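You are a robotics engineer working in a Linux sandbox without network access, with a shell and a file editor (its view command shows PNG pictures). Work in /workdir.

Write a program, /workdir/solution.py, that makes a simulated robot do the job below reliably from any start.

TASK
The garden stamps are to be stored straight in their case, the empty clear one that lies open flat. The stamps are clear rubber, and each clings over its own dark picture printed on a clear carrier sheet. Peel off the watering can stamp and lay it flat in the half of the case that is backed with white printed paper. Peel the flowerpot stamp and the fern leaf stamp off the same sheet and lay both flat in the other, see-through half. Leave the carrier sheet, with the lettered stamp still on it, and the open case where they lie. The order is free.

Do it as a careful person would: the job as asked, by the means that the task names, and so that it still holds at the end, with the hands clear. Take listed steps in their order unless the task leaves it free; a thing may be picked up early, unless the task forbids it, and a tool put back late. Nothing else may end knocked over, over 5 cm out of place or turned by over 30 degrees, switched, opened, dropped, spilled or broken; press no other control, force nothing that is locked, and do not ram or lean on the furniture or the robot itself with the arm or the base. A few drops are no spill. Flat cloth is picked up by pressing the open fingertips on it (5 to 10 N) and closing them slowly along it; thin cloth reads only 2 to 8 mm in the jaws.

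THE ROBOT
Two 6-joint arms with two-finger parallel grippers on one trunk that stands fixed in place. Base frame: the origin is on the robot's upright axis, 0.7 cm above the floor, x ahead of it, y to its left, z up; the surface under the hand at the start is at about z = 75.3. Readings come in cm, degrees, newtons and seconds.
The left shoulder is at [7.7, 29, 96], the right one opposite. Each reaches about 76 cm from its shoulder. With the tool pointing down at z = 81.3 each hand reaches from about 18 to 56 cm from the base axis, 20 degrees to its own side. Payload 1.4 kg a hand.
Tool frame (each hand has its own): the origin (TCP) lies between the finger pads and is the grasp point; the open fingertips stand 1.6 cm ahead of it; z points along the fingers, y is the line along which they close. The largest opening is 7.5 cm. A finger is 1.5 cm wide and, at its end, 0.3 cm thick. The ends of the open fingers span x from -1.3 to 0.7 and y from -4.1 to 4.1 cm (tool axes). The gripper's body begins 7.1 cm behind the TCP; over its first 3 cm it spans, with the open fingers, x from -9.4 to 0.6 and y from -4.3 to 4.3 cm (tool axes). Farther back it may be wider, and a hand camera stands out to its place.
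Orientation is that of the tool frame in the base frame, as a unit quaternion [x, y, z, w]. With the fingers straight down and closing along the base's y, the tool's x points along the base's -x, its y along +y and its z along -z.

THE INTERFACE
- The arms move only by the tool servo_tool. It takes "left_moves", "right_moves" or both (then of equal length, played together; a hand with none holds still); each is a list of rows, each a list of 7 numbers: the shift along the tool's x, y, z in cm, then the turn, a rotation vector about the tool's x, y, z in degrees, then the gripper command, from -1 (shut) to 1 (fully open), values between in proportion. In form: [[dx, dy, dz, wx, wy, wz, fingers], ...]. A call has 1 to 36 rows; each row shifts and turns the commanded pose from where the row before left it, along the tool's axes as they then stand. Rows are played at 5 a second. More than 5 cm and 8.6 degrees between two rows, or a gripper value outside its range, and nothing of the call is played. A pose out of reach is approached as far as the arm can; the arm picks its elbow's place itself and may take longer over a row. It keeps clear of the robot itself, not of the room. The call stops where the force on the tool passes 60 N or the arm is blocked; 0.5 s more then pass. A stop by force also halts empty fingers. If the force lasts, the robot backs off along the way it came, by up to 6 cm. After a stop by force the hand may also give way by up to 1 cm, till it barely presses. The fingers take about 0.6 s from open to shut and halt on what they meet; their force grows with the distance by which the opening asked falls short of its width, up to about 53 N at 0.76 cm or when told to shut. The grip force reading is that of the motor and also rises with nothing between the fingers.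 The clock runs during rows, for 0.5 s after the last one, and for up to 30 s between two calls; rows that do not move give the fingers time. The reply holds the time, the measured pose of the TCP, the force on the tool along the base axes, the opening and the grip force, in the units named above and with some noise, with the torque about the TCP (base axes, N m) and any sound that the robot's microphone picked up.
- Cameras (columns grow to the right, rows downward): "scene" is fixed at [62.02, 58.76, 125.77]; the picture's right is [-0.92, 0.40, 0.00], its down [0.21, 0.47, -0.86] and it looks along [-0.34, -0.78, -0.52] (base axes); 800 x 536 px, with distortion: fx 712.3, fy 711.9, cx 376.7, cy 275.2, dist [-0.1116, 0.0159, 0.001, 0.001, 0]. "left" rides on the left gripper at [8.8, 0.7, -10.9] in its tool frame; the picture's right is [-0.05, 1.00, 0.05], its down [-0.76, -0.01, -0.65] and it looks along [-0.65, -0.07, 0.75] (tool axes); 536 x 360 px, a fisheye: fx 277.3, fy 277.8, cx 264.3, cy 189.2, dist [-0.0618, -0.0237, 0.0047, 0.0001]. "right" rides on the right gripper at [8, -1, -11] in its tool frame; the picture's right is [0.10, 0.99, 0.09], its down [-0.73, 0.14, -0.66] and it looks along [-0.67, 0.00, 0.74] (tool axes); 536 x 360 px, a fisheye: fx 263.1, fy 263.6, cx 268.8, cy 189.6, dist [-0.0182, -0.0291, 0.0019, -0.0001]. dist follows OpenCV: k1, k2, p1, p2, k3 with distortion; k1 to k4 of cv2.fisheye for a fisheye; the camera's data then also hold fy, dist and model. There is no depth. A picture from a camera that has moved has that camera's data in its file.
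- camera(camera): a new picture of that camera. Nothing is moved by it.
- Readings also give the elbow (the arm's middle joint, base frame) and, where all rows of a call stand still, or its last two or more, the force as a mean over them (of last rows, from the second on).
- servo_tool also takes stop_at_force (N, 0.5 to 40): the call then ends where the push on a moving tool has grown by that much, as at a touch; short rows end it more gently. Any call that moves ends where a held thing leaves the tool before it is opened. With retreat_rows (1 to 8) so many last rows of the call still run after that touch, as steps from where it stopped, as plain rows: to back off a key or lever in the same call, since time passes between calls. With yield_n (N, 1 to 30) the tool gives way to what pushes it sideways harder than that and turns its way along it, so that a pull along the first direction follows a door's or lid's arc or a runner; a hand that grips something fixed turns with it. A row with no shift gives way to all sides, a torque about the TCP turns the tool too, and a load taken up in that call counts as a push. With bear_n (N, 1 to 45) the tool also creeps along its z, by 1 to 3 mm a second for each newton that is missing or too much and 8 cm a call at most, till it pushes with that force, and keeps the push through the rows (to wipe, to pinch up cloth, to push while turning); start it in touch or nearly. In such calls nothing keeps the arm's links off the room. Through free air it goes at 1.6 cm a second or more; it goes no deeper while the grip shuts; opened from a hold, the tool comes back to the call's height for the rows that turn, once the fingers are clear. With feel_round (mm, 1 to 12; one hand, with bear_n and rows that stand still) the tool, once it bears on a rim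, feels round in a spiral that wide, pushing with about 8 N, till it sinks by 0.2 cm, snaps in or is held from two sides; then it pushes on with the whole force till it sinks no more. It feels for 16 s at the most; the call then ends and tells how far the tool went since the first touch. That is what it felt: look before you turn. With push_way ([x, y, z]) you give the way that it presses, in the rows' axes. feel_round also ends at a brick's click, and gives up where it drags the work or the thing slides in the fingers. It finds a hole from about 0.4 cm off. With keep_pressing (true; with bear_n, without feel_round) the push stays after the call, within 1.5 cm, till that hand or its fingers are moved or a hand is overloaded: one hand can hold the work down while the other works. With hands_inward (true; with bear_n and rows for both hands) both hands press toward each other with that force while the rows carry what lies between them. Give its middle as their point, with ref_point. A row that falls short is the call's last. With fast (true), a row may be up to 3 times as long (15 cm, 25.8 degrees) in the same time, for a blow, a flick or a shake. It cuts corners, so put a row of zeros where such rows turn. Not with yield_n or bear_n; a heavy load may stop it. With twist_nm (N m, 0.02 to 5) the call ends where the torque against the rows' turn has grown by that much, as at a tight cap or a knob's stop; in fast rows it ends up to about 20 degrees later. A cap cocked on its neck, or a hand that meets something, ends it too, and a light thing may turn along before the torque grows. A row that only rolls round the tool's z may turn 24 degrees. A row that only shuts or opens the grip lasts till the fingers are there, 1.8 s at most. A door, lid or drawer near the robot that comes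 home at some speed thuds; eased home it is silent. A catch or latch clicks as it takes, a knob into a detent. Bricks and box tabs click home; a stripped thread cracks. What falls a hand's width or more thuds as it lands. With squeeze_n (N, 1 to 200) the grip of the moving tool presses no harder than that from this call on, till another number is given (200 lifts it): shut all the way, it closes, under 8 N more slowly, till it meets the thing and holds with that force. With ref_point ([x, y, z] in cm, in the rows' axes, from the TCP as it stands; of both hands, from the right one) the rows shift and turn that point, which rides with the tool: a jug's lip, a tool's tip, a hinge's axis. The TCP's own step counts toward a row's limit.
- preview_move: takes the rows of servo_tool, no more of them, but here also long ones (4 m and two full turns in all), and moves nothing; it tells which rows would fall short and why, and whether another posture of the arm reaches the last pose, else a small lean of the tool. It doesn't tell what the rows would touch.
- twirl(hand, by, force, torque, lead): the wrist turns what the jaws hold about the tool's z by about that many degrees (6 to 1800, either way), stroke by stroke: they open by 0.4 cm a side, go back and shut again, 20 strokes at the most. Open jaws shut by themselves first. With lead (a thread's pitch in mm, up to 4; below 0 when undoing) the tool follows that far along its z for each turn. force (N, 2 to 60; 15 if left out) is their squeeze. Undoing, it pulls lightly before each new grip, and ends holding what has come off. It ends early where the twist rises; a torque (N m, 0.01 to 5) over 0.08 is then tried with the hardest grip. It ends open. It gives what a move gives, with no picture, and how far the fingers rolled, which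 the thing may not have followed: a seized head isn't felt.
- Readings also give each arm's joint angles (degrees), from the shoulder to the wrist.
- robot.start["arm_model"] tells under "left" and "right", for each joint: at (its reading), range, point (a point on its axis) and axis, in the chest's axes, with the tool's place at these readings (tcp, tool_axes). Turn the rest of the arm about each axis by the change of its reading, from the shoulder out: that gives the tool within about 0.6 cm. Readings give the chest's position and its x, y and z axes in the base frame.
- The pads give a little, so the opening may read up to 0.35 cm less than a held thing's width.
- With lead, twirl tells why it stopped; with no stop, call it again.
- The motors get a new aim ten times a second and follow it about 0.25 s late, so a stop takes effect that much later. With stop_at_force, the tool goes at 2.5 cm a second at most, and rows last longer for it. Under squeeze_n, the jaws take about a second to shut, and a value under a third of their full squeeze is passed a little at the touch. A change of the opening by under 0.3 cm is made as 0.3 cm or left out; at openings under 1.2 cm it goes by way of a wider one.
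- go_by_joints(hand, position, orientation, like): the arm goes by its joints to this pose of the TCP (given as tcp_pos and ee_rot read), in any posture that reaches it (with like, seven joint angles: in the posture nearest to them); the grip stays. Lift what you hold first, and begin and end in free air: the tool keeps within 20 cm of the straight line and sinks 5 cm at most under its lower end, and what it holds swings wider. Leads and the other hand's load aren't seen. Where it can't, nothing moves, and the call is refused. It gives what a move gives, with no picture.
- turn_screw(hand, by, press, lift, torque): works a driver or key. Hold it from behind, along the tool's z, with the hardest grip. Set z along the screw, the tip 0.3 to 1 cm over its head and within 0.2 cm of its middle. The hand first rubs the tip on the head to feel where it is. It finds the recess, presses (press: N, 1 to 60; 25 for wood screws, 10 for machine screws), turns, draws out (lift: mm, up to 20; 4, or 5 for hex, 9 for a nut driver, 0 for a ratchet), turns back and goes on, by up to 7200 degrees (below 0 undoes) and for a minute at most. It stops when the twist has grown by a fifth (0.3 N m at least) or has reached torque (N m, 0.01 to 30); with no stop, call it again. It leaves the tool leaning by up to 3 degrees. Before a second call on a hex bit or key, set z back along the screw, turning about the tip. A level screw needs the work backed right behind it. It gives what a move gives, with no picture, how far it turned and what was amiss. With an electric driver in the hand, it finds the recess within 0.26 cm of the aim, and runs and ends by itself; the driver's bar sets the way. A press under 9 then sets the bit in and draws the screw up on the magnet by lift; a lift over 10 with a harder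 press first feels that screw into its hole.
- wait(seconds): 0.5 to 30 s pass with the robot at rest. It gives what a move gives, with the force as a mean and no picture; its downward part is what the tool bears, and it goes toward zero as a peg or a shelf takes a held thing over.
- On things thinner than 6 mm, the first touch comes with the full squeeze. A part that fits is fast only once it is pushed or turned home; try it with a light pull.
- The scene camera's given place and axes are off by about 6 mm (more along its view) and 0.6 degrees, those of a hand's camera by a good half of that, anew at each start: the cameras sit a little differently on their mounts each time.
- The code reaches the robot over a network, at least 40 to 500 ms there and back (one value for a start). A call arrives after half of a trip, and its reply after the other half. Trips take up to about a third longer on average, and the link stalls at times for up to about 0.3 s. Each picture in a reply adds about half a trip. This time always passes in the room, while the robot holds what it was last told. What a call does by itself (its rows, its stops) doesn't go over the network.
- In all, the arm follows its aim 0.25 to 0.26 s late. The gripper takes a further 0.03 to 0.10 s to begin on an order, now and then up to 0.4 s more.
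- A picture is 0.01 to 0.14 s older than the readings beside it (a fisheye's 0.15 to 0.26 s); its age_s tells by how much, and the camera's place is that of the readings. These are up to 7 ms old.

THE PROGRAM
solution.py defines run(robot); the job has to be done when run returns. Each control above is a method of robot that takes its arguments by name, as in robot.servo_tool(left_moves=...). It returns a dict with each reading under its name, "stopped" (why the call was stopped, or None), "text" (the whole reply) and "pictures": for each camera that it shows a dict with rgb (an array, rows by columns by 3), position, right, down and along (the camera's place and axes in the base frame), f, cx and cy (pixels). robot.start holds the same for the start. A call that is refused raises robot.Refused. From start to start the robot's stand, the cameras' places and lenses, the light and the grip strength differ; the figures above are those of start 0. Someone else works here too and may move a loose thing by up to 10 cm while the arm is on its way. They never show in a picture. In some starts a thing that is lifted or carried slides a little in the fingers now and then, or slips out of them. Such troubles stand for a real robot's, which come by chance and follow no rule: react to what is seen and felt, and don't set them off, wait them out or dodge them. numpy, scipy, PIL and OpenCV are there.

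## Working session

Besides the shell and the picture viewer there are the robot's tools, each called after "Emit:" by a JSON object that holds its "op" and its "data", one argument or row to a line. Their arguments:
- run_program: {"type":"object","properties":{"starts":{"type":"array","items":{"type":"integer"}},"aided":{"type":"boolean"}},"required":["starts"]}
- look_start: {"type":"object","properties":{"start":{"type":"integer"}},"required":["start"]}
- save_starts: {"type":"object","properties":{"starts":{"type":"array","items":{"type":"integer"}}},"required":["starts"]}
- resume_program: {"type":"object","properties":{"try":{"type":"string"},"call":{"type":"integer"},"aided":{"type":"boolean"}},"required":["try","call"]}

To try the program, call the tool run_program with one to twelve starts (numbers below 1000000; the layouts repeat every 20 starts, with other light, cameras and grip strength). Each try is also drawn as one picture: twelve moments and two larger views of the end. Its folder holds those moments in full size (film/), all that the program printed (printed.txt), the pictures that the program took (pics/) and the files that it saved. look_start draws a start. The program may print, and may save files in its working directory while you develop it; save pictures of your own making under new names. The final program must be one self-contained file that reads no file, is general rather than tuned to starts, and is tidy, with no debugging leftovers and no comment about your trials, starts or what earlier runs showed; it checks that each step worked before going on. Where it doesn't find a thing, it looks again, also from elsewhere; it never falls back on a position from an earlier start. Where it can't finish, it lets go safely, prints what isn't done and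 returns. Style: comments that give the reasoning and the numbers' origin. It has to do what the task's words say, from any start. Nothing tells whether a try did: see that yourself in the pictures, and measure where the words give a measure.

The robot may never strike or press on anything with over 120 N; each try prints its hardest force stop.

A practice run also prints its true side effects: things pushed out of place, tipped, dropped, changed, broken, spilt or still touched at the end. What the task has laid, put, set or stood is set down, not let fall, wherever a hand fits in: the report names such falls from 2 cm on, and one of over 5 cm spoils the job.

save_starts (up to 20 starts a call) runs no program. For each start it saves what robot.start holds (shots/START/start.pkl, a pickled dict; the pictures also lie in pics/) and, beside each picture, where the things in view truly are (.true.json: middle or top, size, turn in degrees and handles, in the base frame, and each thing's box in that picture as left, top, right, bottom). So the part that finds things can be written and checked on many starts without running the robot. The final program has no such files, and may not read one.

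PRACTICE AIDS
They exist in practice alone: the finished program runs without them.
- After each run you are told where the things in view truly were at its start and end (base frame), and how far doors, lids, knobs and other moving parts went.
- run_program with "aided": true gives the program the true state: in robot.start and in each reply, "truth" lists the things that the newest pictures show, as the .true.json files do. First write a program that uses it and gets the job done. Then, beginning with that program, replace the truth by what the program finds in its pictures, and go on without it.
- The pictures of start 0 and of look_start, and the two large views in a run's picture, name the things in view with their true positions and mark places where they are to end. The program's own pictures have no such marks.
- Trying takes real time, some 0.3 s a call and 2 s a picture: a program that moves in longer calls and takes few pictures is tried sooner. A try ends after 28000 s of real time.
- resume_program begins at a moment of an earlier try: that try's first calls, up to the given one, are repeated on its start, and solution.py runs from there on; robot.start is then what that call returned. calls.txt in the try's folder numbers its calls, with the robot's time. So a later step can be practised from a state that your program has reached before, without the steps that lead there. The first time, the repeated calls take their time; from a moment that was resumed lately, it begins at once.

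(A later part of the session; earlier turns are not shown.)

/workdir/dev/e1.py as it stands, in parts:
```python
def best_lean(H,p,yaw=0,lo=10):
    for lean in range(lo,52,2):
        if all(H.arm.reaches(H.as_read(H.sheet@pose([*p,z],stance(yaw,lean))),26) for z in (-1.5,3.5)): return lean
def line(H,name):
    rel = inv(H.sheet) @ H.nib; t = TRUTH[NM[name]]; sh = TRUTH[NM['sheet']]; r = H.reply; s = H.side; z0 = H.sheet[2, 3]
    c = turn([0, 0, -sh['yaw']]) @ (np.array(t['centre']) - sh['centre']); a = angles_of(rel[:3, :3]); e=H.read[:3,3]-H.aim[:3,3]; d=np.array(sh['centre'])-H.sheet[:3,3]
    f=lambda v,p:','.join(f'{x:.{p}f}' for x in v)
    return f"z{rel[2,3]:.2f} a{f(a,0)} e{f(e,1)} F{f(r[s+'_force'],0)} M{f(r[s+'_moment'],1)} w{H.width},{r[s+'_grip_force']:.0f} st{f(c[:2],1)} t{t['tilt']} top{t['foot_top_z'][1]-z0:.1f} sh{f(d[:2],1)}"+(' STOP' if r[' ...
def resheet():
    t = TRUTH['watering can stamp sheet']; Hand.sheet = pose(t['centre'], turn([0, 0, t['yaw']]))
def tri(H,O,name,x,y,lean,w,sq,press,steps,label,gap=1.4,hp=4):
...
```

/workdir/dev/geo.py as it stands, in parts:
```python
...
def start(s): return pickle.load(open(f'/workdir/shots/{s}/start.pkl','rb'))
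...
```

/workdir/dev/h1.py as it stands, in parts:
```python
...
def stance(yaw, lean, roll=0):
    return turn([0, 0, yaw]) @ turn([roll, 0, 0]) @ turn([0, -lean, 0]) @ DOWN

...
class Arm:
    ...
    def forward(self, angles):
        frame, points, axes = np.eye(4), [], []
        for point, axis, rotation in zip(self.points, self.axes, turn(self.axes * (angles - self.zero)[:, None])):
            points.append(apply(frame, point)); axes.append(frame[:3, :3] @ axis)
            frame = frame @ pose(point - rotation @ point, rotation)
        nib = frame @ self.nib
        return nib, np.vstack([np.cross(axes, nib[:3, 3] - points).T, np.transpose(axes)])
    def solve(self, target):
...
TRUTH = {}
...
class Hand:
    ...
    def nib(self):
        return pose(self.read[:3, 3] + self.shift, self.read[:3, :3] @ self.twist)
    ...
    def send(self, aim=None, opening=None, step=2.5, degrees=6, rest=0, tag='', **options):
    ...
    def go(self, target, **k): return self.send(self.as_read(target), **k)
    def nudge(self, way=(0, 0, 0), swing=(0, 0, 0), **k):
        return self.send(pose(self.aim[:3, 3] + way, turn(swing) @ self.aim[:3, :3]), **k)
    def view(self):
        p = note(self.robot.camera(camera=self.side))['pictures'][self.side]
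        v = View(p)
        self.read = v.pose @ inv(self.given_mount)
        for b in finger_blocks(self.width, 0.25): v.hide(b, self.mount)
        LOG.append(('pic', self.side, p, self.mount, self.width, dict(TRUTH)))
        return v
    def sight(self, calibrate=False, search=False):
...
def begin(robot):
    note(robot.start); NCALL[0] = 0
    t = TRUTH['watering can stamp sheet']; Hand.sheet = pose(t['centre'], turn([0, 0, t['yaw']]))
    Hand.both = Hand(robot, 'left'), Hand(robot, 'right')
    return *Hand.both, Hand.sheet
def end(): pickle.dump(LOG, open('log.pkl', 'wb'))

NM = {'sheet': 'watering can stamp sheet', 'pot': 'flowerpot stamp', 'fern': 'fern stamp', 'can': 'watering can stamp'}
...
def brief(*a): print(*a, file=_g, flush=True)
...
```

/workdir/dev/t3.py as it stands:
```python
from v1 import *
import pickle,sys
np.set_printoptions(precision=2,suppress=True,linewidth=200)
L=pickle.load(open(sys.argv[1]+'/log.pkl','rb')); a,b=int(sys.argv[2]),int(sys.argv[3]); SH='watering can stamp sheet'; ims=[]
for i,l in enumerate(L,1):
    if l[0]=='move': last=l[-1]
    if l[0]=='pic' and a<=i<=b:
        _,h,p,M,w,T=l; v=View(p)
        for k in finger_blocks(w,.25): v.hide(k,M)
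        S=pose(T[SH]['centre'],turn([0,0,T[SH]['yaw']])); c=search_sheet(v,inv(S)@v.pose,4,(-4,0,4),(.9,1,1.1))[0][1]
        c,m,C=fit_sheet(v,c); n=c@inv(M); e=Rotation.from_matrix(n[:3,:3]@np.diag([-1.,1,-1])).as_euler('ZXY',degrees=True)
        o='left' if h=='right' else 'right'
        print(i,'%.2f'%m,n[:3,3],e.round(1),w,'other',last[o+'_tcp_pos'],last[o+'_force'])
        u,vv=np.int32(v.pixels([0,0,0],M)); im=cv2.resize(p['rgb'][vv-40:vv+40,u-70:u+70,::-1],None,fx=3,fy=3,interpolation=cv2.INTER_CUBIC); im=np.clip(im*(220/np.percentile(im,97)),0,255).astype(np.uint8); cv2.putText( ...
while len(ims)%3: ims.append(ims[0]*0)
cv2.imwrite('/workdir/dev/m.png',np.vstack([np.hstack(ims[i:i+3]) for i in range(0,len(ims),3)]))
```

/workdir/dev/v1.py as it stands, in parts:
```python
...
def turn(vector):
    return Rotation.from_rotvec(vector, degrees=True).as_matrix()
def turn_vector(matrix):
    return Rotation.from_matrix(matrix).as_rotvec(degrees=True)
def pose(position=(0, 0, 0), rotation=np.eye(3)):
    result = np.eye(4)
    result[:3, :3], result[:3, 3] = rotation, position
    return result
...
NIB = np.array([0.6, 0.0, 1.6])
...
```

Emit:
{"op": "run_program", "data": {
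  "starts": [8,5],
  "aided": true
}}

```text
start 8: the program ran to its end; ended at 150 s after 92 calls; force stops 0; side effects: none; picture: runs/011_start8/film.png
truly, at the start (base frame, cm): watering can stamp middle [44.1, 6.1, 75.8], turned 1.0 degrees; garden stamp case cover tray top [26.4, 7.8, 75.8], turned -89.0 degrees; flowerpot stamp middle [42.4, -4.7, 75.8], turned 1.0 degrees; garden stamp case base tray top [26.6, -7.1, 75.8], turned -89.0 degrees; fern stamp middle [46.6, -3.3, 75.8], turned 1.0 degrees; garden stamp case lid middle [26.4, 8.4, 75.7], turned to 90.0 degrees (shut 0.0, open 90.0); garden stamp case sleeve middle [26.4, 7.9, 75.5], turned to -0.0 degrees (shut 0.0, open 5.0); garden stamp case middle [26.6, -7.3, 75.8], turned -89.0 degrees; garden stamp case spine middle [26.5, 0.4, 75.6], turned to 90.0 degrees (shut 0.0, open 90.0); thank-you stamp middle [44.5, 1.7, 75.8], turned 1.0 degrees; watering can stamp sheet middle [44.5, 1.1, 75.7], turned 1.0 degrees; tea stamp case spine middle [62.6, -24.7, 76.8], turned to -0.0 degrees (shut 0.0, open 90.0); tea stamp case sleeve middle [62.7, -31.4, 77.5], turned to -0.0 degrees (shut 0.0, open 5.0); tea stamp case lid middle [62.7, -31.8, 77.3], turned to -0.0 degrees (shut 0.0, open 90.0); cardstock sheet middle [49.1, 26.2, 75.5], its own corners [[40.3, 32.9, 75.5], [39.8, 20.2, 75.5], [57.9, 19.5, 75.5], [58.4, 32.1, 75.5]], 100% lying open; tea stamp case middle [62.7, -31.5, 76.4], turned -89.0 degrees
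truly, at the end (base frame, cm): watering can stamp middle [26.2, 7.1, 76.0], turned -1.0 degrees; garden stamp case cover tray top [26.4, 7.8, 75.8], turned -89.0 degrees; flowerpot stamp middle [25.2, -7.5, 76.1], turned 1.0 degrees; garden stamp case base tray top [26.6, -7.1, 75.8], turned -89.0 degrees; fern stamp middle [30.1, -5.4, 75.9], turned 1.0 degrees; garden stamp case middle [26.6, -7.3, 75.8], turned -89.0 degrees; garden stamp case spine middle [26.5, 0.4, 75.6], turned to 90.0 degrees (shut 0.0, open 90.0); garden stamp case sleeve middle [26.4, 7.9, 75.5], turned to -0.0 degrees (shut 0.0, open 5.0); garden stamp case lid middle [26.4, 8.4, 75.7], turned to 90.0 degrees (shut 0.0, open 90.0); watering can stamp sheet middle [44.5, 1.0, 75.7], turned 1.0 degrees; thank-you stamp middle [44.5, 1.6, 75.9], turned 1.0 degrees; cardstock sheet middle [49.1, 26.2, 75.5], its own corners [[40.3, 32.9, 75.5], [39.8, 20.2, 75.5], [57.9, 19.5, 75.5], [58.4, 32.1, 75.5]], 100% lying open; cardstock sheet middle [49.4, 41.7, 75.5], its own corners [[40.1, 47.6, 75.5], [40.7, 34.9, 75.5], [58.8, 35.8, 75.5], [58.2, 48.4, 75.5]], 100% lying open; desk mat middle [61.8, 1.3, 75.6], turned -89.0 degrees; butterfly stamp case spine middle [70.9, 30.5, 85.8], turned to 0.0 degrees (shut 0.0, open 90.0); snowflake stamp case spine middle [71.0, 33.3, 85.8], turned to 0.0 degrees (shut 0.0, open 90.0)
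truly, parts that move: garden stamp case lid turns from 0 (shut) to 90 (open) degrees: 90 at the start, 90 to 90 on the way, 90 at the end; garden stamp case sleeve turns from 0 (shut) to 5 (open) degrees: -0 at the start, -0 to -0 on the way, -0 at the end; garden stamp case spine turns from 0 (shut) to 90 (open) degrees: 90 at the start, 90 to 90 on the way, 90 at the end; tea stamp case spine turns from 0 (shut) to 90 (open) degrees: -0 at the start, -0 to -0 on the way, -0 at the end; tea stamp case sleeve turns from 0 (shut) to 5 (open) degrees: -0 at the start, -0 to -0 on the way, -0 at the end; tea stamp case lid turns from 0 (shut) to 90 (open) degrees: -0 at the start, -0 to -0 on the way, -0 at the end; butterfly stamp case spine turns from 0 (shut) to 90 (open) degrees: 0 at the start, 0 to 0 on the way, 0 at the end; snowflake stamp case spine turns from 0 (shut) to 90 (open) degrees: 0 at the start, 0 to 0 on the way, 0 at the end

start 5: the program ran to its end; ended at 222 s after 162 calls; force stops 0; side effects: stamp pot doesn't lie flat; picture: runs/011_start5/film.png
truly, at the start (base frame, cm): watering can stamp middle [44.5, 0.4, 76.2], turned -5.0 degrees; garden stamp case cover tray top [27.0, 3.9, 76.1], turned -95.0 degrees; flowerpot stamp middle [41.6, -10.2, 76.2], turned -5.0 degrees; garden stamp case base tray top [25.6, -10.9, 76.1], turned -95.0 degrees; fern stamp middle [45.9, -9.2, 76.2], turned -5.0 degrees; garden stamp case middle [25.6, -11.0, 76.2], turned -95.0 degrees; watering can stamp sheet middle [44.3, -4.6, 76.0], turned -5.0 degrees; thank-you stamp middle [44.3, -4.0, 76.2], turned -5.0 degrees; garden stamp case spine middle [26.3, -3.4, 75.9], turned to 90.0 degrees (shut 0.0, open 90.0); garden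 stamp case sleeve middle [27.0, 4.1, 75.9], turned to -0.0 degrees (shut 0.0, open 5.0); garden stamp case lid middle [27.1, 4.5, 76.1], turned to 90.0 degrees (shut 0.0, open 90.0); tea stamp case spine middle [59.6, -32.2, 77.2], turned to -0.0 degrees (shut 0.0, open 90.0); desk mat middle [61.5, -6.2, 75.9], turned -95.0 degrees; cardstock sheet middle [53.5, 35.2, 75.9], its own corners [[44.9, 42.1, 75.9], [44.1, 29.4, 75.9], [62.2, 28.3, 75.9], [62.9, 41.0, 75.9]], 100% lying open; tea stamp case sleeve middle [59.0, -38.8, 77.9], turned to -0.0 degrees (shut 0.0, open 5.0); tea stamp case lid middle [58.9, -39.3, 77.7], turned to -0.0 degrees (shut 0.0, open 90.0)
truly, at the end (base frame, cm): watering can stamp middle [27.1, 4.1, 76.4], turned -2.0 degrees; flowerpot stamp middle [34.8, -11.2, 76.4], turned 30.0 degrees; garden stamp case base tray top [24.3, -10.6, 76.1], turned -98.0 degrees; fern stamp middle [49.4, -8.4, 76.2], turned -4.0 degrees; watering can stamp sheet middle [47.7, -3.9, 76.1], turned -4.0 degrees; thank-you stamp middle [47.7, -3.3, 76.2], turned -4.0 degrees; desk mat middle [64.9, -5.2, 75.9], turned -94.0 degrees; cardstock sheet middle [51.6, 19.8, 75.9], its own corners [[43.6, 27.4, 75.9], [41.7, 14.8, 75.9], [59.6, 12.2, 75.9], [61.5, 24.8, 75.9]], 100% lying open; moth stamp middle [69.8, -12.2, 76.2], turned -95.0 degrees; cardstock sheet middle [53.5, 35.2, 75.9], its own corners [[44.9, 42.1, 75.9], [44.1, 29.4, 75.9], [62.2, 28.3, 75.9], [62.9, 41.0, 75.9]], 100% lying open; garden stamp case spine middle [25.3, -3.1, 75.9], turned to 90.0 degrees (shut 0.0, open 90.0); garden stamp case middle [24.3, -10.7, 76.2], turned -98.0 degrees; tea stamp case spine middle [59.6, -32.2, 77.2], turned to -0.0 degrees (shut 0.0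, open 90.0); best-wishes stamp middle [74.5, -12.7, 76.2], turned -95.0 degrees; garden stamp case lid middle [26.4, 4.8, 76.1], turned to 90.0 degrees (shut 0.0, open 90.0); daisy stamp sheet middle [74.7, -12.7, 76.0], turned -95.0 degrees
truly, parts that move: garden stamp case spine turns from 0 (shut) to 90 (open) degrees: 90 at the start, 90 to 90 on the way, 90 at the end; garden stamp case sleeve turns from 0 (shut) to 5 (open) degrees: -0 at the start, -0 to -0 on the way, -0 at the end; garden stamp case lid turns from 0 (shut) to 90 (open) degrees: 90 at the start, 90 to 90 on the way, 90 at the end; tea stamp case spine turns from 0 (shut) to 90 (open) degrees: -0 at the start, -0 to -0 on the way, -0 at the end; tea stamp case sleeve turns from 0 (shut) to 5 (open) degrees: -0 at the start, -0 to -0 on the way, -0 at the end; tea stamp case lid turns from 0 (shut) to 90 (open) degrees: -0 at the start, -0 to -0 on the way, -0 at the end; butterfly stamp case spine turns from 0 (shut) to 90 (open) degrees: 0 at the start, 0 to 0 on the way, 0 at the end; snowflake stamp case spine turns from 0 (shut) to 90 (open) degrees: 0 at the start, 0 to 0 on the way, 0 at the end
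```

```bash
cd /workdir && cat runs/011_start8/brief.txt runs/011_start5/brief.txt; ls runs/011_start8/pics/*.png | xargs -n1 basename | tr '\n' ' '
```

```text
== can pitch x-0.5 lean 2 sq 200
16 z0.20 a1,-6,0 e0.0,-0.1,2.2 F-7,3,6 M-0.0,-0.1,0.2 w3.37,46 st-0.3,5.0 t0 top0.3 sh0.0,-0.1
16 z0.25 a1,-8,0 e0.0,-0.0,2.3 F-8,4,6 M0.1,-0.2,0.2 w3.37,47 st-0.3,5.0 t0 top0.3 sh0.0,-0.1
== can pitch x-2.3 lean 2 sq 200
8 z-0.10 a0,10,0 e0.1,-0.1,1.6 F-2,0,7 M-0.1,0.1,-0.0 w3.35,45 st-0.2,5.0 t0 top0.5 sh0.0,-0.1
8 z-0.09 a0,9,-0 e0.2,-0.2,1.6 F-5,3,5 M-0.0,0.0,0.0 w2.56,4 st-0.2,5.1 t4 top1.7 sh0.0,-0.1
LIFTED z1.50 a-0,7,1 e-0.4,0.2,-0.8 F-1,0,-2 M-0.0,-0.0,-0.0 w2.53,2 st-0.8,5.5 t3 top3.2 sh0.0,-0.1
== pot pitch x-2.7 lean 2 sq 200
4 z-0.09 a0,5,1 e-0.1,0.3,1.6 F5,1,8 M-0.2,0.4,0.2 w2.6,13 st-2.2,-5.8 t1 top1.0 sh0.0,0.2
4 z-0.04 a0,7,1 e-0.1,0.3,1.7 F4,2,8 M-0.2,0.2,0.1 w2.25,4 st-2.2,-5.7 t7 top1.4 sh0.0,0.2
LIFTED z1.45 a0,6,-1 e-0.5,-0.3,-0.9 F0,-0,-3 M0.1,0.0,0.0 w2.25,4 st-2.6,-6.3 t8 top2.7 sh0.0,0.2
== fern pitch x1.5 lean 2 sq 200
4 z-0.05 a-0,4,1 e-0.4,0.2,1.4 F8,4,5 M-0.3,0.3,0.0 w5.46,52 st2.1,-4.3 t0 top0.3 sh0.0,-0.1
4 z0.11 a-0,6,1 e0.0,0.0,0.0 F0,0,0 M0.0,0.1,0.0 w4.84,1 st1.8,-4.3 t3 top1.5 sh0.0,-0.1 STOP
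LIFTED z2.99 a-0,5,0 e-0.1,-0.0,-1.1 F-1,-1,-2 M0.0,-0.0,-0.0 w4.84,1 st1.7,-4.4 t2 top4.3 sh0.0,-0.1
== can pitch x-0.2 lean 30 sq 200
16 z0.05 a0,26,-0 e1.3,-0.6,1.7 F-6,4,5 M0.2,-0.2,0.1 w3.36,44 st-0.3,5.0 t0 top0.4 sh1.1,-0.8
16 z0.12 a0,23,-1 e1.3,-0.6,1.8 F-4,4,4 M0.1,-0.2,0.1 w3.36,45 st-0.3,5.0 t0 top0.4 sh1.1,-0.8
== can pitch x-1 lean 30 sq 200
9 z-0.14 a1,39,-0 e1.4,-0.7,1.5 F-5,4,6 M-0.1,-0.1,0.0 w3.33,45 st-0.2,5.0 t0 top0.4 sh1.3,-1.0
9 z0.06 a1,39,-1 e0.0,0.0,0.0 F-0,-1,-0 M-0.0,-0.1,0.0 w2.66,2 st-0.2,4.9 t6 top2.0 sh1.3,-1.0 STOP
LIFTED z2.76 a1,38,1 e-0.5,0.5,-1.3 F-0,0,-3 M0.0,-0.0,-0.1 w2.43,3 st-0.9,5.4 t8 top4.7 sh1.3,-1.0
== pot pitch x-2.2 lean 30 sq 200
16 z-0.05 a-0,26,0 e1.6,0.7,1.9 F-6,-3,6 M0.2,-0.3,0.0 w2.94,51 st-2.2,-5.7 t0 top0.3 sh1.4,0.6
16 z-0.02 a-0,24,0 e1.7,0.7,1.9 F-4,-3,7 M0.2,-0.2,0.0 w2.94,51 st-2.2,-5.8 t0 top0.3 sh1.4,0.7
== pot pitch x-3.2 lean 30 sq 200
9 z-0.10 a-0,39,1 e0.9,0.6,1.6 F-5,-1,6 M-0.2,-0.0,-0.1 w2.98,43 st-2.2,-5.8 t0 top0.3 sh0.7,0.7
9 z-0.08 a0,37,1 e0.9,0.6,1.6 F-5,-2,6 M-0.0,-0.1,-0.1 w2.24,4 st-2.1,-5.8 t4 top1.1 sh0.7,0.7
lost z0.02 a-0,35,0 e0.0,0.0,0.0 F-2,-1,-2 M0.0,-0.1,0.0 w2.21,3 st-2.2,-5.9 t6 top1.1 sh0.5,0.5 STOP
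== fern pitch x2 lean 30 sq 200
16 z0.03 a0,23,0 e0.4,0.6,1.8 F-6,-2,5 M0.2,-0.0,0.0 w5.47,42 st2.0,-4.3 t0 top0.3 sh0.5,0.4
16 z0.01 a0,21,0 e0.4,0.7,1.8 F-9,-4,6 M0.3,-0.1,0.1 w5.47,41 st2.0,-4.3 t0 top0.3 sh0.5,0.4
== fern pitch x2 lean 30 sq 200
16 z-0.03 a0,23,0 e0.4,0.6,1.8 F-11,-5,7 M0.3,-0.2,0.0 w5.47,41 st2.1,-4.4 t0 top0.3 sh0.3,0.8
16 z-0.01 a0,21,0 e0.4,0.6,1.8 F-6,-3,6 M0.3,-0.1,0.0 w5.47,42 st2.1,-4.4 t0 top0.3 sh0.3,0.8
000_left.png 000_right.png 000_scene.png 003_left.png 008_right.png 013_left.png 043_left.png 048_left.png 068_left.png 077_right.png 091_right.png 098_right.png 110_right.png 
```

```bash
cd /workdir
cat > dev/t4.py <<'E'
import pickle,numpy as np,os,glob
os.chdir('/tmp'); exec(open('/workdir/dev/v1.py').read()+open('/workdir/dev/h1.py').read())
for f in('010_start8','011_start5','009_start2'):
  st=pickle.load(open(f'/workdir/shots/{f[9:]}/start.pkl','rb')); D=[];T=[]
  for l in pickle.load(open(f'/workdir/runs/{f}/log.pkl','rb')):
    if l[0]!='move' or l[-1]['stopped']:continue
    _,s,tag,aim,r=l; A=Arm(st,s); q=np.array(r[s+'_joint angles'])[A.JOINTS]; J=A.forward(q)[1]
    rd=pose(r[s + '_tcp_pos'], Rotation.from_quat(r[s + '_ee_rot']).as_matrix()) @ pose(NIB)
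    R=A.forward(q)[0][:3,:3]; F=np.array(r[s+'_force']); M=np.array(r[s+'_moment'])+np.cross(-R@NIB/100,F)
    a,b=A.solve(rd),A.solve(aim)
    if a is None or b is None: continue
    D.append(a-b);T.append(J.T@np.r_[F/100,M])
  D=np.array(D);T=np.array(T)
  for j in range(6): print(f,j,'K',np.polyfit(np.radians(D[:,j]),T[:,j],1),'corr %.2f'%np.corrcoef(D[:,j],T[:,j])[0,1],'range',np.percentile(D[:,j],[10,90]))
print(A.low,A.high); print(A.points); print(A.axes); print(A.nib); print(st['arm_model']['left']['at'])
E
python3 dev/t4.py
```

```text
010_start8 0 K [56.24  0.  ] corr 0.80 range [-0.82  0.36]
010_start8 1 K [72.19 -0.07] corr 0.77 range [-2.38  0.39]
010_start8 2 K [91.95 -0.16] corr 0.78 range [-1.48  1.03]
010_start8 3 K [4.23 0.12] corr 0.11 range [-1.56  2.78]
010_start8 4 K [12.37 -0.13] corr 0.80 range [-0.33  1.3 ]
010_start8 5 K [8.3  0.01] corr 0.62 range [-0.48  0.68]
011_start5 0 K [38.83  0.03] corr 0.45 range [-0.24  0.39]
011_start5 1 K [48.37 -0.34] corr 0.67 range [-2.3   0.53]
011_start5 2 K [98.54  0.17] corr 0.76 range [-1.16  0.45]
011_start5 3 K [-5.7   0.21] corr -0.14 range [-2.03  1.33]
011_start5 4 K [6.14 0.04] corr 0.49 range [-0.46  1.39]
011_start5 5 K [ 6.44 -0.03] corr 0.30 range [-0.35  0.36]
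009_start2 0 K [13.81 -0.09] corr 0.15 range [-0.29  0.31]
009_start2 1 K [14.55 -0.26] corr 0.19 range [-1.37  0.59]
009_start2 2 K [22.05 -0.24] corr 0.31 range [-1.16  1.79]
009_start2 3 K [-4.44 -0.03] corr -0.06 range [-1.11  0.81]
009_start2 4 K [3.5  0.05] corr 0.29 range [-0.54  1.14]
009_start2 5 K [ 9.97 -0.02] corr 0.84 range [-0.33  2.05]
[-148.  -88.    2.  -88.    2. -118.] [173. 118. 175.  88. 178. 118.]
[[  5.99  30.    91.9 ]
 [  7.7   28.96  95.99]
 [ 13.91  25.17 121.37]
 [ 35.43  12.05 120.49]
 [ 38.83   9.99 113.1 ]
 [ 35.48  12.06 109.56]]
[[ 0.    0.   -1.  ]
 [ 0.52  0.85  0.  ]
 [ 0.52  0.85  0.  ]
 [ 0.52  0.85  0.  ]
 [ 0.85 -0.52  0.  ]
 [-0.01 -0.    1.  ]]
[[-1.    0.    0.01 30.57]
 [ 0.    1.    0.   12.13]
 [-0.01  0.   -1.   94.83]
 [ 0.    0.    0.    1.  ]]
[31.36, 15.99, 0.0, 89.76, 74.07, 90.38, 31.18]
```

```bash
cd /workdir && cat > dev/e2.py <<'E'
KP=np.array([80,80,80,10,10,10.])*100
def loaded(H,base,force,moment=(0,0,0)):
    q=H.arm.solve(base)
    if q is None: brief('NOIK'); return None
    J=H.arm.forward(q)[1]
    return H.arm.forward(q+np.degrees(J.T@np.r_[force,moment]/KP))[0]
def land2(H,T):
    for _ in range(14):
        e = T[:3, 3] - H.nib[:3, 3]; w = turn_vector(T[:3, :3] @ H.nib[:3, :3].T)
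        if e[2] > -0.35 or H.read[2, 3] - H.aim[2, 3] > 2.2: break
        H.nudge([0.8 * e[0], 0.8 * e[1], -np.clip(-e[2] / 2.5, 0.3, 1.2)], 0.5 * w, step=0.5, tag='down')
    H.send(loaded(H,pose([0,0,min(0,e[2])])@H.read,(0,0,-8)),step=.3)
def setup2(robot):
    L,R,S=begin(robot)
    R.go(pose([32,-28,92],stance(0,0)))
    L.go(S@pose([1,9,6],stance(0,best_lean(L,(3,9),0,14))),rest=2); L.sight(calibrate=True)
    L.go(pose([36,25,88],stance(0,10)))
    R.go(S@pose([1,-9,6],stance(0,best_lean(R,(3,-9),0,14))),rest=2); R.sight(calibrate=True)
    return L,R,S
def tri2(H,name,x,y,lean,w,phases,again=True):
    resheet(); T=H.sheet@pose([x,y,0],stance(0,lean))
    H.go(pose([0,0,3.5])@T,opening=min(7.5,w+1.4),rest=2); H.sight(search=True)
    land2(H,T); base=H.read.copy()
    H.send(opening=w-.8,rest=6,squeeze_n=200); out=['close '+line(H,name)]; tops=''
    for lab,steps in phases:
        for i,(f,up,sw) in enumerate(steps):
            if H.width<w-.5: break
            a=loaded(H,pose(base[:3,3]+[0,0,up],turn(sw)@base[:3,:3]),f)
            if a is None: continue
            H.send(a,step=.4,degrees=2); out.append(f'{lab}{i} '+line(H,name)); tops+=(lab if i==0 else '')+out[-1].split('top')[1][2]
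    brief('==',name,'x',x,'lean',lean,tops)
    for l in out[-2:]: brief(l)
    H.view()
    ok=TRUTH[NM[name]]['foot_top_z'][1]-TRUTH[NM[name]]['foot_top_z'][0]>.9
    H.send(pose([0,0,.3])@base,opening=min(7.5,w+1.4),rest=2); H.go(pose([0,0,3])@T)
    return ok
E
cat dev/v1.py dev/h1.py dev/e1.py dev/e2.py > solution.py; cat >> solution.py <<'E'
def run(robot):
    L,R,S=setup2(robot)
    D=(0,0,-8); k=int(abs(S[0,3]*10))
    A=('A',[(D,0,(0,-8,0)),(D,0,(0,0,0))]*4)
    B=('B',[(D,0,(0,0,5)),(D,0,(0,0,-5))]*3)
    C=('C',[((0,0,1),0,(0,0,0)),((0,0,3),.3,(0,-8,0)),((0,0,3),.5,(0,0,0)),((0,0,4),.5,(0,-8,0)),((0,0,4),.5,(0,0,0))])
    for H,name,x,y,w in ((R,'pot',-3.1,-5.8,3.0),(R,'fern',1.9,-4.4,5.5),(L,'can',-2.1,5,3.3)):
        if H is L: R.go(pose([32,-28,92],stance(0,0)))
        resheet(); ok=tri2(H,name,x,y,best_lean(H,(x,y)),w,[A,B,C])
        if ok and name=='can': tri2(H,name,x+.5,y,best_lean(H,(x+.5,y)),w,[])
    end()
E
```

```text
(no output)
```

Emit:
{"op": "run_program", "data": {
  "starts": [17,4,9],
  "aided": true
}}

```text
start 17: the program ran to its end; ended at 121 s after 64 calls; force stops 0; side effects: none; picture: runs/012_start17/film.png
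truly, at the start (base frame, cm): watering can stamp middle [62.7, 5.3, 75.7], turned -4.0 degrees; garden stamp case cover tray top [45.1, 8.5, 75.6], turned -94.0 degrees; flowerpot stamp middle [59.9, -5.3, 75.7], turned -4.0 degrees; garden stamp case base tray top [44.0, -6.3, 75.6], turned -94.0 degrees; fern stamp middle [64.3, -4.2, 75.7], turned -4.0 degrees; garden stamp case middle [44.0, -6.5, 75.7], turned -94.0 degrees; garden stamp case spine middle [44.6, 1.2, 75.4], turned to 90.0 degrees (shut 0.0, open 90.0); garden stamp case lid middle [45.2, 9.2, 75.6], turned to 90.0 degrees (shut 0.0, open 90.0); garden stamp case sleeve middle [45.1, 8.7, 75.4], turned to -0.0 degrees (shut 0.0, open 5.0); watering can stamp sheet middle [62.5, 0.3, 75.5], turned -4.0 degrees; thank-you stamp middle [62.6, 0.9, 75.7], turned -4.0 degrees
truly, at the end (base frame, cm): watering can stamp middle [64.6, 5.6, 75.9], turned -6.0 degrees; garden stamp case cover tray top [45.1, 8.5, 75.6], turned -94.0 degrees; flowerpot stamp middle [61.2, -4.8, 75.8], turned 6.0 degrees; garden stamp case base tray top [44.0, -6.3, 75.6], turned -94.0 degrees; fern stamp middle [65.5, -3.5, 75.7], turned -5.0 degrees; thank-you stamp middle [63.9, 1.7, 75.7], turned -5.0 degrees; watering can stamp sheet middle [63.8, 1.1, 75.6], turned -5.0 degrees; garden stamp case sleeve middle [45.1, 8.7, 75.4], turned to -0.0 degrees (shut 0.0, open 5.0); garden stamp case lid middle [45.2, 9.2, 75.6], turned to 90.0 degrees (shut 0.0, open 90.0); garden stamp case spine middle [44.6, 1.2, 75.4], turned to 90.0 degrees (shut 0.0, open 90.0); cardstock sheet middle [69.4, 24.8, 75.3], its own corners [[61.3, 32.3, 75.3], [59.6, 19.7, 75.3], [77.6, 17.4, 75.3], [79.2, 30.0, 75.3]], 100%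 lying open; desk mat middle [81.1, -0.4, 75.4], turned -95.0 degrees; garden stamp case middle [44.0, -6.5, 75.7], turned -94.0 degrees; daisy stamp sheet middle [90.4, -7.8, 75.5], turned -97.0 degrees; cardstock sheet middle [71.1, 40.3, 75.3], its own corners [[62.3, 47.0, 75.3], [61.8, 34.3, 75.3], [79.9, 33.5, 75.3], [80.4, 46.2, 75.3]], 100% lying open; tea stamp case spine middle [78.3, -27.0, 76.7], turned to -0.0 degrees (shut 0.0, open 90.0)
truly, parts that move: garden stamp case spine turns from 0 (shut) to 90 (open) degrees: 90 at the start, 90 to 90 on the way, 90 at the end; garden stamp case lid turns from 0 (shut) to 90 (open) degrees: 90 at the start, 90 to 90 on the way, 90 at the end; garden stamp case sleeve turns from 0 (shut) to 5 (open) degrees: -0 at the start, -0 to -0 on the way, -0 at the end; butterfly stamp case spine turns from 0 (shut) to 90 (open) degrees: 0 at the start, 0 to 0 on the way, 0 at the end; tea stamp case spine turns from 0 (shut) to 90 (open) degrees: -0 at the start, -0 to -0 on the way, -0 at the end; tea stamp case sleeve turns from 0 (shut) to 5 (open) degrees: -0 at the start, -0 to -0 on the way, -0 at the end; tea stamp case lid turns from 0 (shut) to 90 (open) degrees: -0 at the start, -0 to -0 on the way, -0 at the end

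start 4: the program ran to its end; ended at 73 s after 41 calls; force stops 0; side effects: none; picture: runs/012_start4/film.png
truly, at the start (base frame, cm): watering can stamp middle [60.1, 10.0, 77.3], turned 6.0 degrees; garden stamp case cover tray top [42.2, 10.0, 77.2], turned -84.0 degrees; flowerpot stamp middle [59.3, -1.0, 77.3], turned 6.0 degrees; garden stamp case base tray top [43.8, -4.8, 77.2], turned -84.0 degrees; fern stamp middle [63.4, 0.9, 77.3], turned 6.0 degrees; garden stamp case middle [43.8, -4.9, 77.3], turned -84.0 degrees; garden stamp case lid middle [42.2, 10.6, 77.2], turned to 90.0 degrees (shut 0.0, open 90.0); garden stamp case sleeve middle [42.2, 10.2, 77.0], turned to -0.0 degrees (shut 0.0, open 5.0); garden stamp case spine middle [43.0, 2.7, 77.1], turned to 90.0 degrees (shut 0.0, open 90.0); watering can stamp sheet middle [60.9, 5.0, 77.2], turned 6.0 degrees; thank-you stamp middle [60.8, 5.6, 77.3], turned 6.0 degrees; cardstock sheet middle [63.2, 30.4, 77.0], its own corners [[53.9, 36.3, 77.0], [54.5, 23.6, 77.0], [72.6, 24.6, 77.0], [71.9, 37.2, 77.0]], 100% lying open
truly, at the end (base frame, cm): watering can stamp middle [60.3, 9.8, 77.3], turned 6.0 degrees; garden stamp case cover tray top [42.2, 10.0, 77.2], turned -84.0 degrees; flowerpot stamp middle [59.6, -1.2, 77.3], turned 6.0 degrees; garden stamp case base tray top [43.8, -4.8, 77.2], turned -84.0 degrees; fern stamp middle [63.6, 0.7, 77.3], turned 6.0 degrees; thank-you stamp middle [61.1, 5.4, 77.3], turned 6.0 degrees; watering can stamp sheet middle [61.1, 4.8, 77.2], turned 6.0 degrees; garden stamp case sleeve middle [42.2, 10.2, 77.0], turned to -0.0 degrees (shut 0.0, open 5.0); garden stamp case lid middle [42.2, 10.6, 77.2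], turned to 90.0 degrees (shut 0.0, open 90.0); garden stamp case spine middle [43.0, 2.7, 77.1], turned to 90.0 degrees (shut 0.0, open 90.0); garden stamp case middle [43.8, -4.9, 77.3], turned -84.0 degrees; desk mat middle [78.3, 6.7, 77.0], turned -84.0 degrees; cardstock sheet middle [63.2, 30.4, 77.0], its own corners [[53.9, 36.3, 77.0], [54.5, 23.6, 77.0], [72.6, 24.6, 77.0], [71.9, 37.2, 77.0]], 100% lying open; tea stamp case spine middle [81.3, -19.0, 78.3], turned to -0.0 degrees (shut 0.0, open 90.0); cardstock sheet middle [62.1, 45.9, 77.0], its own corners [[52.3, 50.9, 77.0], [54.0, 38.3, 77.0], [71.9, 40.9, 77.0], [70.2, 53.4, 77.0]], 100% lying open; butterfly stamp case spine middle [84.4, 36.8, 87.2], turned to 0.0 degrees (shut 0.0, open 90.0)
truly, parts that move: garden stamp case lid turns from 0 (shut) to 90 (open) degrees: 90 at the start, 90 to 90 on the way, 90 at the end; garden stamp case sleeve turns from 0 (shut) to 5 (open) degrees: -0 at the start, -0 to -0 on the way, -0 at the end; garden stamp case spine turns from 0 (shut) to 90 (open) degrees: 90 at the start, 90 to 90 on the way, 90 at the end; butterfly stamp case spine turns from 0 (shut) to 90 (open) degrees: 0 at the start, 0 to 0 on the way, 0 at the end; tea stamp case spine turns from 0 (shut) to 90 (open) degrees: -0 at the start, -0 to -0 on the way, -0 at the end; tea stamp case sleeve turns from 0 (shut) to 5 (open) degrees: -0 at the start, -0 to -0 on the way, -0 at the end; tea stamp case lid turns from 0 (shut) to 90 (open) degrees: -0 at the start, -0 to -0 on the way, -0 at the end

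start 9: the program ran to its end; ended at 90 s after 55 calls; force stops 0; side effects: none; picture: runs/012_start9/film.png
truly, at the start (base frame, cm): watering can stamp middle [58.7, 12.7, 75.6], turned 4.0 degrees; garden stamp case cover tray top [40.9, 13.4, 75.5], turned -86.0 degrees; flowerpot stamp middle [57.6, 1.8, 75.6], turned 4.0 degrees; garden stamp case base tray top [42.0, -1.5, 75.5], turned -86.0 degrees; fern stamp middle [61.7, 3.5, 75.6], turned 4.0 degrees; garden stamp case middle [42.0, -1.6, 75.6], turned -86.0 degrees; garden stamp case lid middle [40.9, 14.0, 75.5], turned to 90.0 degrees (shut 0.0, open 90.0); garden stamp case sleeve middle [40.9, 13.5, 75.3], turned to -0.0 degrees (shut 0.0, open 5.0); garden stamp case spine middle [41.4, 6.0, 75.3], turned to 90.0 degrees (shut 0.0, open 90.0); watering can stamp sheet middle [59.4, 7.8, 75.4], turned 4.0 degrees; thank-you stamp middle [59.3, 8.4, 75.6], turned 4.0 degrees
truly, at the end (base frame, cm): watering can stamp middle [59.3, 12.6, 75.6], turned 5.0 degrees; garden stamp case cover tray top [40.9, 13.4, 75.5], turned -86.0 degrees; flowerpot stamp middle [58.2, 1.3, 75.6], turned 5.0 degrees; garden stamp case base tray top [42.0, -1.5, 75.5], turned -86.0 degrees; fern stamp middle [62.3, 3.1, 75.6], turned 5.0 degrees; thank-you stamp middle [59.9, 7.9, 75.6], turned 5.0 degrees; watering can stamp sheet middle [59.9, 7.3, 75.4], turned 5.0 degrees; garden stamp case sleeve middle [40.9, 13.5, 75.3], turned to -0.0 degrees (shut 0.0, open 5.0); garden stamp case lid middle [40.9, 14.0, 75.5], turned to 90.0 degrees (shut 0.0, open 90.0); garden stamp case spine middle [41.4, 6.0, 75.3], turned to 90.0 degrees (shut 0.0, open 90.0); desk mat middle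 [77.2, 8.8, 75.3], turned -85.0 degrees; cardstock sheet middle [62.5, 33.1, 75.2], its own corners [[53.4, 39.2, 75.2], [53.6, 26.5, 75.2], [71.7, 26.9, 75.2], [71.5, 39.6, 75.2]], 100% lying open; garden stamp case middle [42.0, -1.6, 75.6], turned -86.0 degrees; moth stamp middle [83.0, 2.8, 75.6], turned -87.0 degrees; daisy stamp sheet middle [87.9, 3.1, 75.4], turned -87.0 degrees; cardstock sheet middle [61.9, 48.6, 75.2], its own corners [[52.3, 53.9, 75.2], [53.6, 41.3, 75.2], [71.6, 43.2, 75.2], [70.3, 55.8, 75.2]], 100% lying open
truly, parts that move: garden stamp case lid turns from 0 (shut) to 90 (open) degrees: 90 at the start, 90 to 90 on the way, 90 at the end; garden stamp case sleeve turns from 0 (shut) to 5 (open) degrees: -0 at the start, -0 to -0 on the way, -0 at the end; garden stamp case spine turns from 0 (shut) to 90 (open) degrees: 90 at the start, 90 to 90 on the way, 90 at the end; tea stamp case spine turns from 0 (shut) to 90 (open) degrees: -0 at the start, -0 to -0 on the way, -0 at the end; tea stamp case sleeve turns from 0 (shut) to 5 (open) degrees: -0 at the start, -0 to -0 on the way, -0 at the end
```

```bash
cd /workdir && cat runs/012_start{17,4,9}/brief.txt
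```

```text
== pot x -3.1 lean 28 A455
A1 z-0.20 a-0,28,0 e3.1,1.4,4.2 F-11,-6,8 M0.2,-0.2,-0.1 w2.95,57 st-2.2,-5.8 t0 top0.5 sh0.0,0.0
A2 z0.36 a-0,34,2 e0.0,0.0,0.0 F2,0,1 M0.0,-0.1,-0.0 w2.3,0 st-2.1,-6.1 t3 top0.5 sh0.3,0.1 STOP
== fern x 1.9 lean 42 A3
close z-0.23 a0,42,0 e4.1,1.8,5.6 F2,0,8 M-0.0,-0.1,0.0 w5.33,34 st2.0,-4.5 t0 top0.3 sh0.1,0.1
A0 z-0.32 a0,50,1 e4.7,1.9,6.3 F4,3,8 M-0.1,-0.0,-0.0 w4.73,0 st2.0,-4.4 t0 top0.3 sh0.9,0.1
== can x -2.1 lean 32 A357
A1 z0.02 a0,32,-0 e3.8,-1.5,5.1 F-7,4,8 M-0.1,-0.2,-0.0 w3.24,57 st-0.3,5.1 t0 top0.5 sh0.0,-0.1
A2 z0.35 a0,41,-1 e0.0,0.0,0.0 F2,-0,0 M-0.0,-0.1,0.0 w2.62,1 st0.0,4.4 t10 top1.7 sh0.1,0.3 STOP
== can x -1.6 lean 34 
close z0.28 a-0,35,-0 e0.0,0.0,0.0 F3,-1,0 M-0.0,-0.1,0.0 w2.62,2 st0.6,4.7 t9 top2.0 sh0.0,0.3 STOP
== pot x -3.1 lean 28 
close z-0.30 a0,26,-0 e2.8,1.7,4.6 F1,0,8 M-0.1,0.0,-0.1 w2.4,10 st-2.2,-5.8 t0 top0.3 sh0.0,0.0
== fern x 1.9 lean 42 A3
close z-0.59 a0,40,-0 e3.8,2.3,6.2 F-1,0,9 M0.1,0.0,0.0 w5.0,15 st2.2,-4.3 t0 top0.3 sh0.1,-0.1
A0 z-0.75 a0,47,-0 e4.1,2.7,7.0 F2,3,10 M0.1,0.1,-0.0 w4.93,19 st2.2,-4.3 t0 top0.3 sh0.1,-0.1
== can x -2.1 lean 26 A3
close z-0.30 a0,25,0 e2.5,-0.8,3.5 F1,-1,8 M0.1,-0.1,0.0 w3.16,50 st-0.4,5.0 t0 top0.3 sh0.0,0.2
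A0 z-0.30 a0,29,-1 e0.0,0.0,0.0 F4,-1,-0 M0.0,-0.1,0.1 w2.5,0 st-0.3,5.1 t0 top0.3 sh0.0,0.1 STOP
== pot x -3.1 lean 32 
close z-0.13 a0,30,-0 e2.9,2.1,4.5 F-5,-3,9 M-0.0,-0.1,-0.0 w2.22,2 st-2.2,-5.9 t0 top0.4 sh0.0,-0.3
== fern x 1.9 lean 44 
close z-0.13 a-0,43,-0 e3.9,2.5,6.2 F0,1,8 M-0.0,-0.1,-0.1 w4.81,5 st2.1,-4.4 t0 top0.3 sh0.2,0.0
== can x -2.1 lean 14 A458
A1 z-0.18 a0,13,0 e2.1,-0.8,3.4 F-8,2,7 M-0.2,-0.1,0.0 w3.26,50 st-0.2,5.0 t0 top0.5 sh0.0,-0.1
A2 z0.03 a0,20,-1 e0.0,0.0,0.0 F2,-1,1 M-0.0,-0.0,0.1 w2.63,2 st-0.1,5.4 t11 top1.8 sh0.1,-0.3 STOP
== can x -1.6 lean 16 
close z-0.37 a0,15,-0 e2.1,-0.9,3.2 F2,-0,8 M-0.1,0.0,0.0 w3.33,52 st-0.2,5.3 t0 top0.3 sh0.0,-0.4
```

```bash
cd /workdir
grep -h "SEE\|calib" runs/012_start4/say.txt runs/012_start9/say.txt; python3 dev/t3.py runs/012_start9 8 99; cp dev/m.png dev/m2.png; python3 dev/t3.py runs/012_start4 8 99; python3 -c "
import cv2,numpy as np
cv2.imwrite('/workdir/dev/m.png',np.vstack([cv2.imread('/workdir/dev/m.png'),cv2.imread('/workdir/dev/m2.png')]))"
```

```text
calib [0.18 0.24 0.21] 0.066
  3 l SEE 0.96 [0.3  8.13 6.91][-0.5 30.6 -0.8] change [-0.11 -0.65  0.53] [-0.16 -3.13 -0.5 ]
calib [ 0.28  0.38 -0.16] 0.151
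  6 r SEE 0.91 [  0.72 -10.37   5.21][ 0.4 37.2 -2.5] change [-0.2  -1.04 -1.19] [-3.13  2.77  0.42]
  8 r SEE 0.88 [-3.64 -5.9   3.8 ][-0.  28.2 -0.7] change [-0.81  0.05 -0.2 ] [-0.56  0.43 -0.17]
 18 r SEE 0.82 [ 2.08 -4.48  3.42][-0.3 41.5  0.3] change [ 0.23  0.06 -0.42] [-0.02  0.21  0.02]
 31 l SEE 0.94 [-1.67  5.34  3.32][-0.5 26.  -0.4] change [ 0.35  0.17 -0.4 ] [-0.12  0.2  -0.38]
calib [-0.03 -0.37 -0.19] 0.16
  3 l SEE 0.97 [0.9  9.08 6.07][ 1.2 19.8 -0.6] change [-0.24  0.31 -0.36] [0.03 2.56 1.33]
calib [-0.13  0.44  0.3 ] 0.203
  6 r SEE 0.93 [ 0.76 -9.49  6.29][ 0.2 41.2 -2. ] change [-0.12 -0.44 -0.21] [-2.24 -1.27  0.18]
  8 r SEE 0.89 [-2.41 -6.04  4.07][ 0.2 32.2 -0.1] change [ 0.28 -0.07 -0.09] [-0.19  0.48  0.01]
 18 r SEE 0.80 [ 1.91 -4.53  3.88][ 0.1 43.7  0.2] change [-0.12 -0.06 -0.11] [-0.08  0.33  0.27]
 31 l SEE 0.96 [-2.4   5.42  3.68][ 0.5 14.1 -0.1] change [-0.26  0.25 -0.19] [0.13 0.16 0.62]
 45 l SEE 0.93 [-2.38  5.27  2.15][-0.5 14.1  0.8] change [-0.14  0.03 -0.12] [-0.    0.15 -0.46]
8 0.89 [-2.41 -6.04  4.07] [  0.2  -0.1 -32.2] 4.4 other [36.64, 24.57, 89.91] [2.6, -1.3, 0.5]
14 0.79 [-4.15 -6.11  0.26] [  1.9   1.1 -29.3] 2.22 other [36.64, 24.57, 89.91] [3.5, -2.0, 0.0]
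18 0.80 [ 1.91 -4.53  3.88] [  0.1   0.2 -43.7] 6.92 other [36.64, 24.57, 89.91] [4.0, -1.5, 0.8]
26 0.43 [-0.7  -5.02 -0.13] [ -6.7   3.1 -41.4] 4.81 other [36.64, 24.57, 89.91] [3.8, -1.3, 0.6]
31 0.96 [-2.4   5.42  3.68] [  0.5  -0.1 -14.1] 4.7 other [32.71, -27.4, 93.86] [3.2, 1.0, 0.6]
41 0.84 [-2.36  5.38  0.1 ] [ -0.   -0.6 -20. ] 2.63 other [32.75, -27.39, 93.84] [-0.4, 0.1, 0.1]
45 0.93 [-2.38  5.27  2.15] [ -0.5   0.8 -14.1] 4.74 other [32.74, -27.38, 93.84] [0.2, 0.2, 0.1]
53 0.92 [-1.6   5.4   0.05] [ -0.3  -0.  -15.4] 3.33 other [32.74, -27.38, 93.84] [-0.9, 0.2, -0.3]
8 0.88 [-3.64 -5.9   3.8 ] [ -0.   -0.7 -28.2] 4.4 other [36.79, 25.52, 88.84] [2.8, -0.8, 0.0]
14 0.34 [ -4.5  -15.73  -0.33] [ -2.6  -0.6 -28.4] 2.4 other [36.79, 25.52, 88.84] [3.1, -1.5, -0.6]
18 0.23 [ 6.69 -3.4   3.49] [ -2.9   7.  -41.9] 6.89 other [36.79, 25.52, 88.84] [3.0, -1.7, -0.2]
26 0.21 [6.85 6.97 0.95] [ -1.1   0.8 -52.5] 4.93 other [36.78, 25.52, 88.84] [3.7, -1.6, 0.0]
31 0.94 [-1.67  5.34  3.32] [ -0.5  -0.4 -26. ] 4.69 other [33.3, -26.97, 95.16] [1.9, 1.4, 1.1]
39 0.82 [-3.01  5.09  0.19] [  0.5  -0.6 -29.5] 2.5 other [33.31, -26.94, 95.14] [-1.1, -0.1, 0.4]
```

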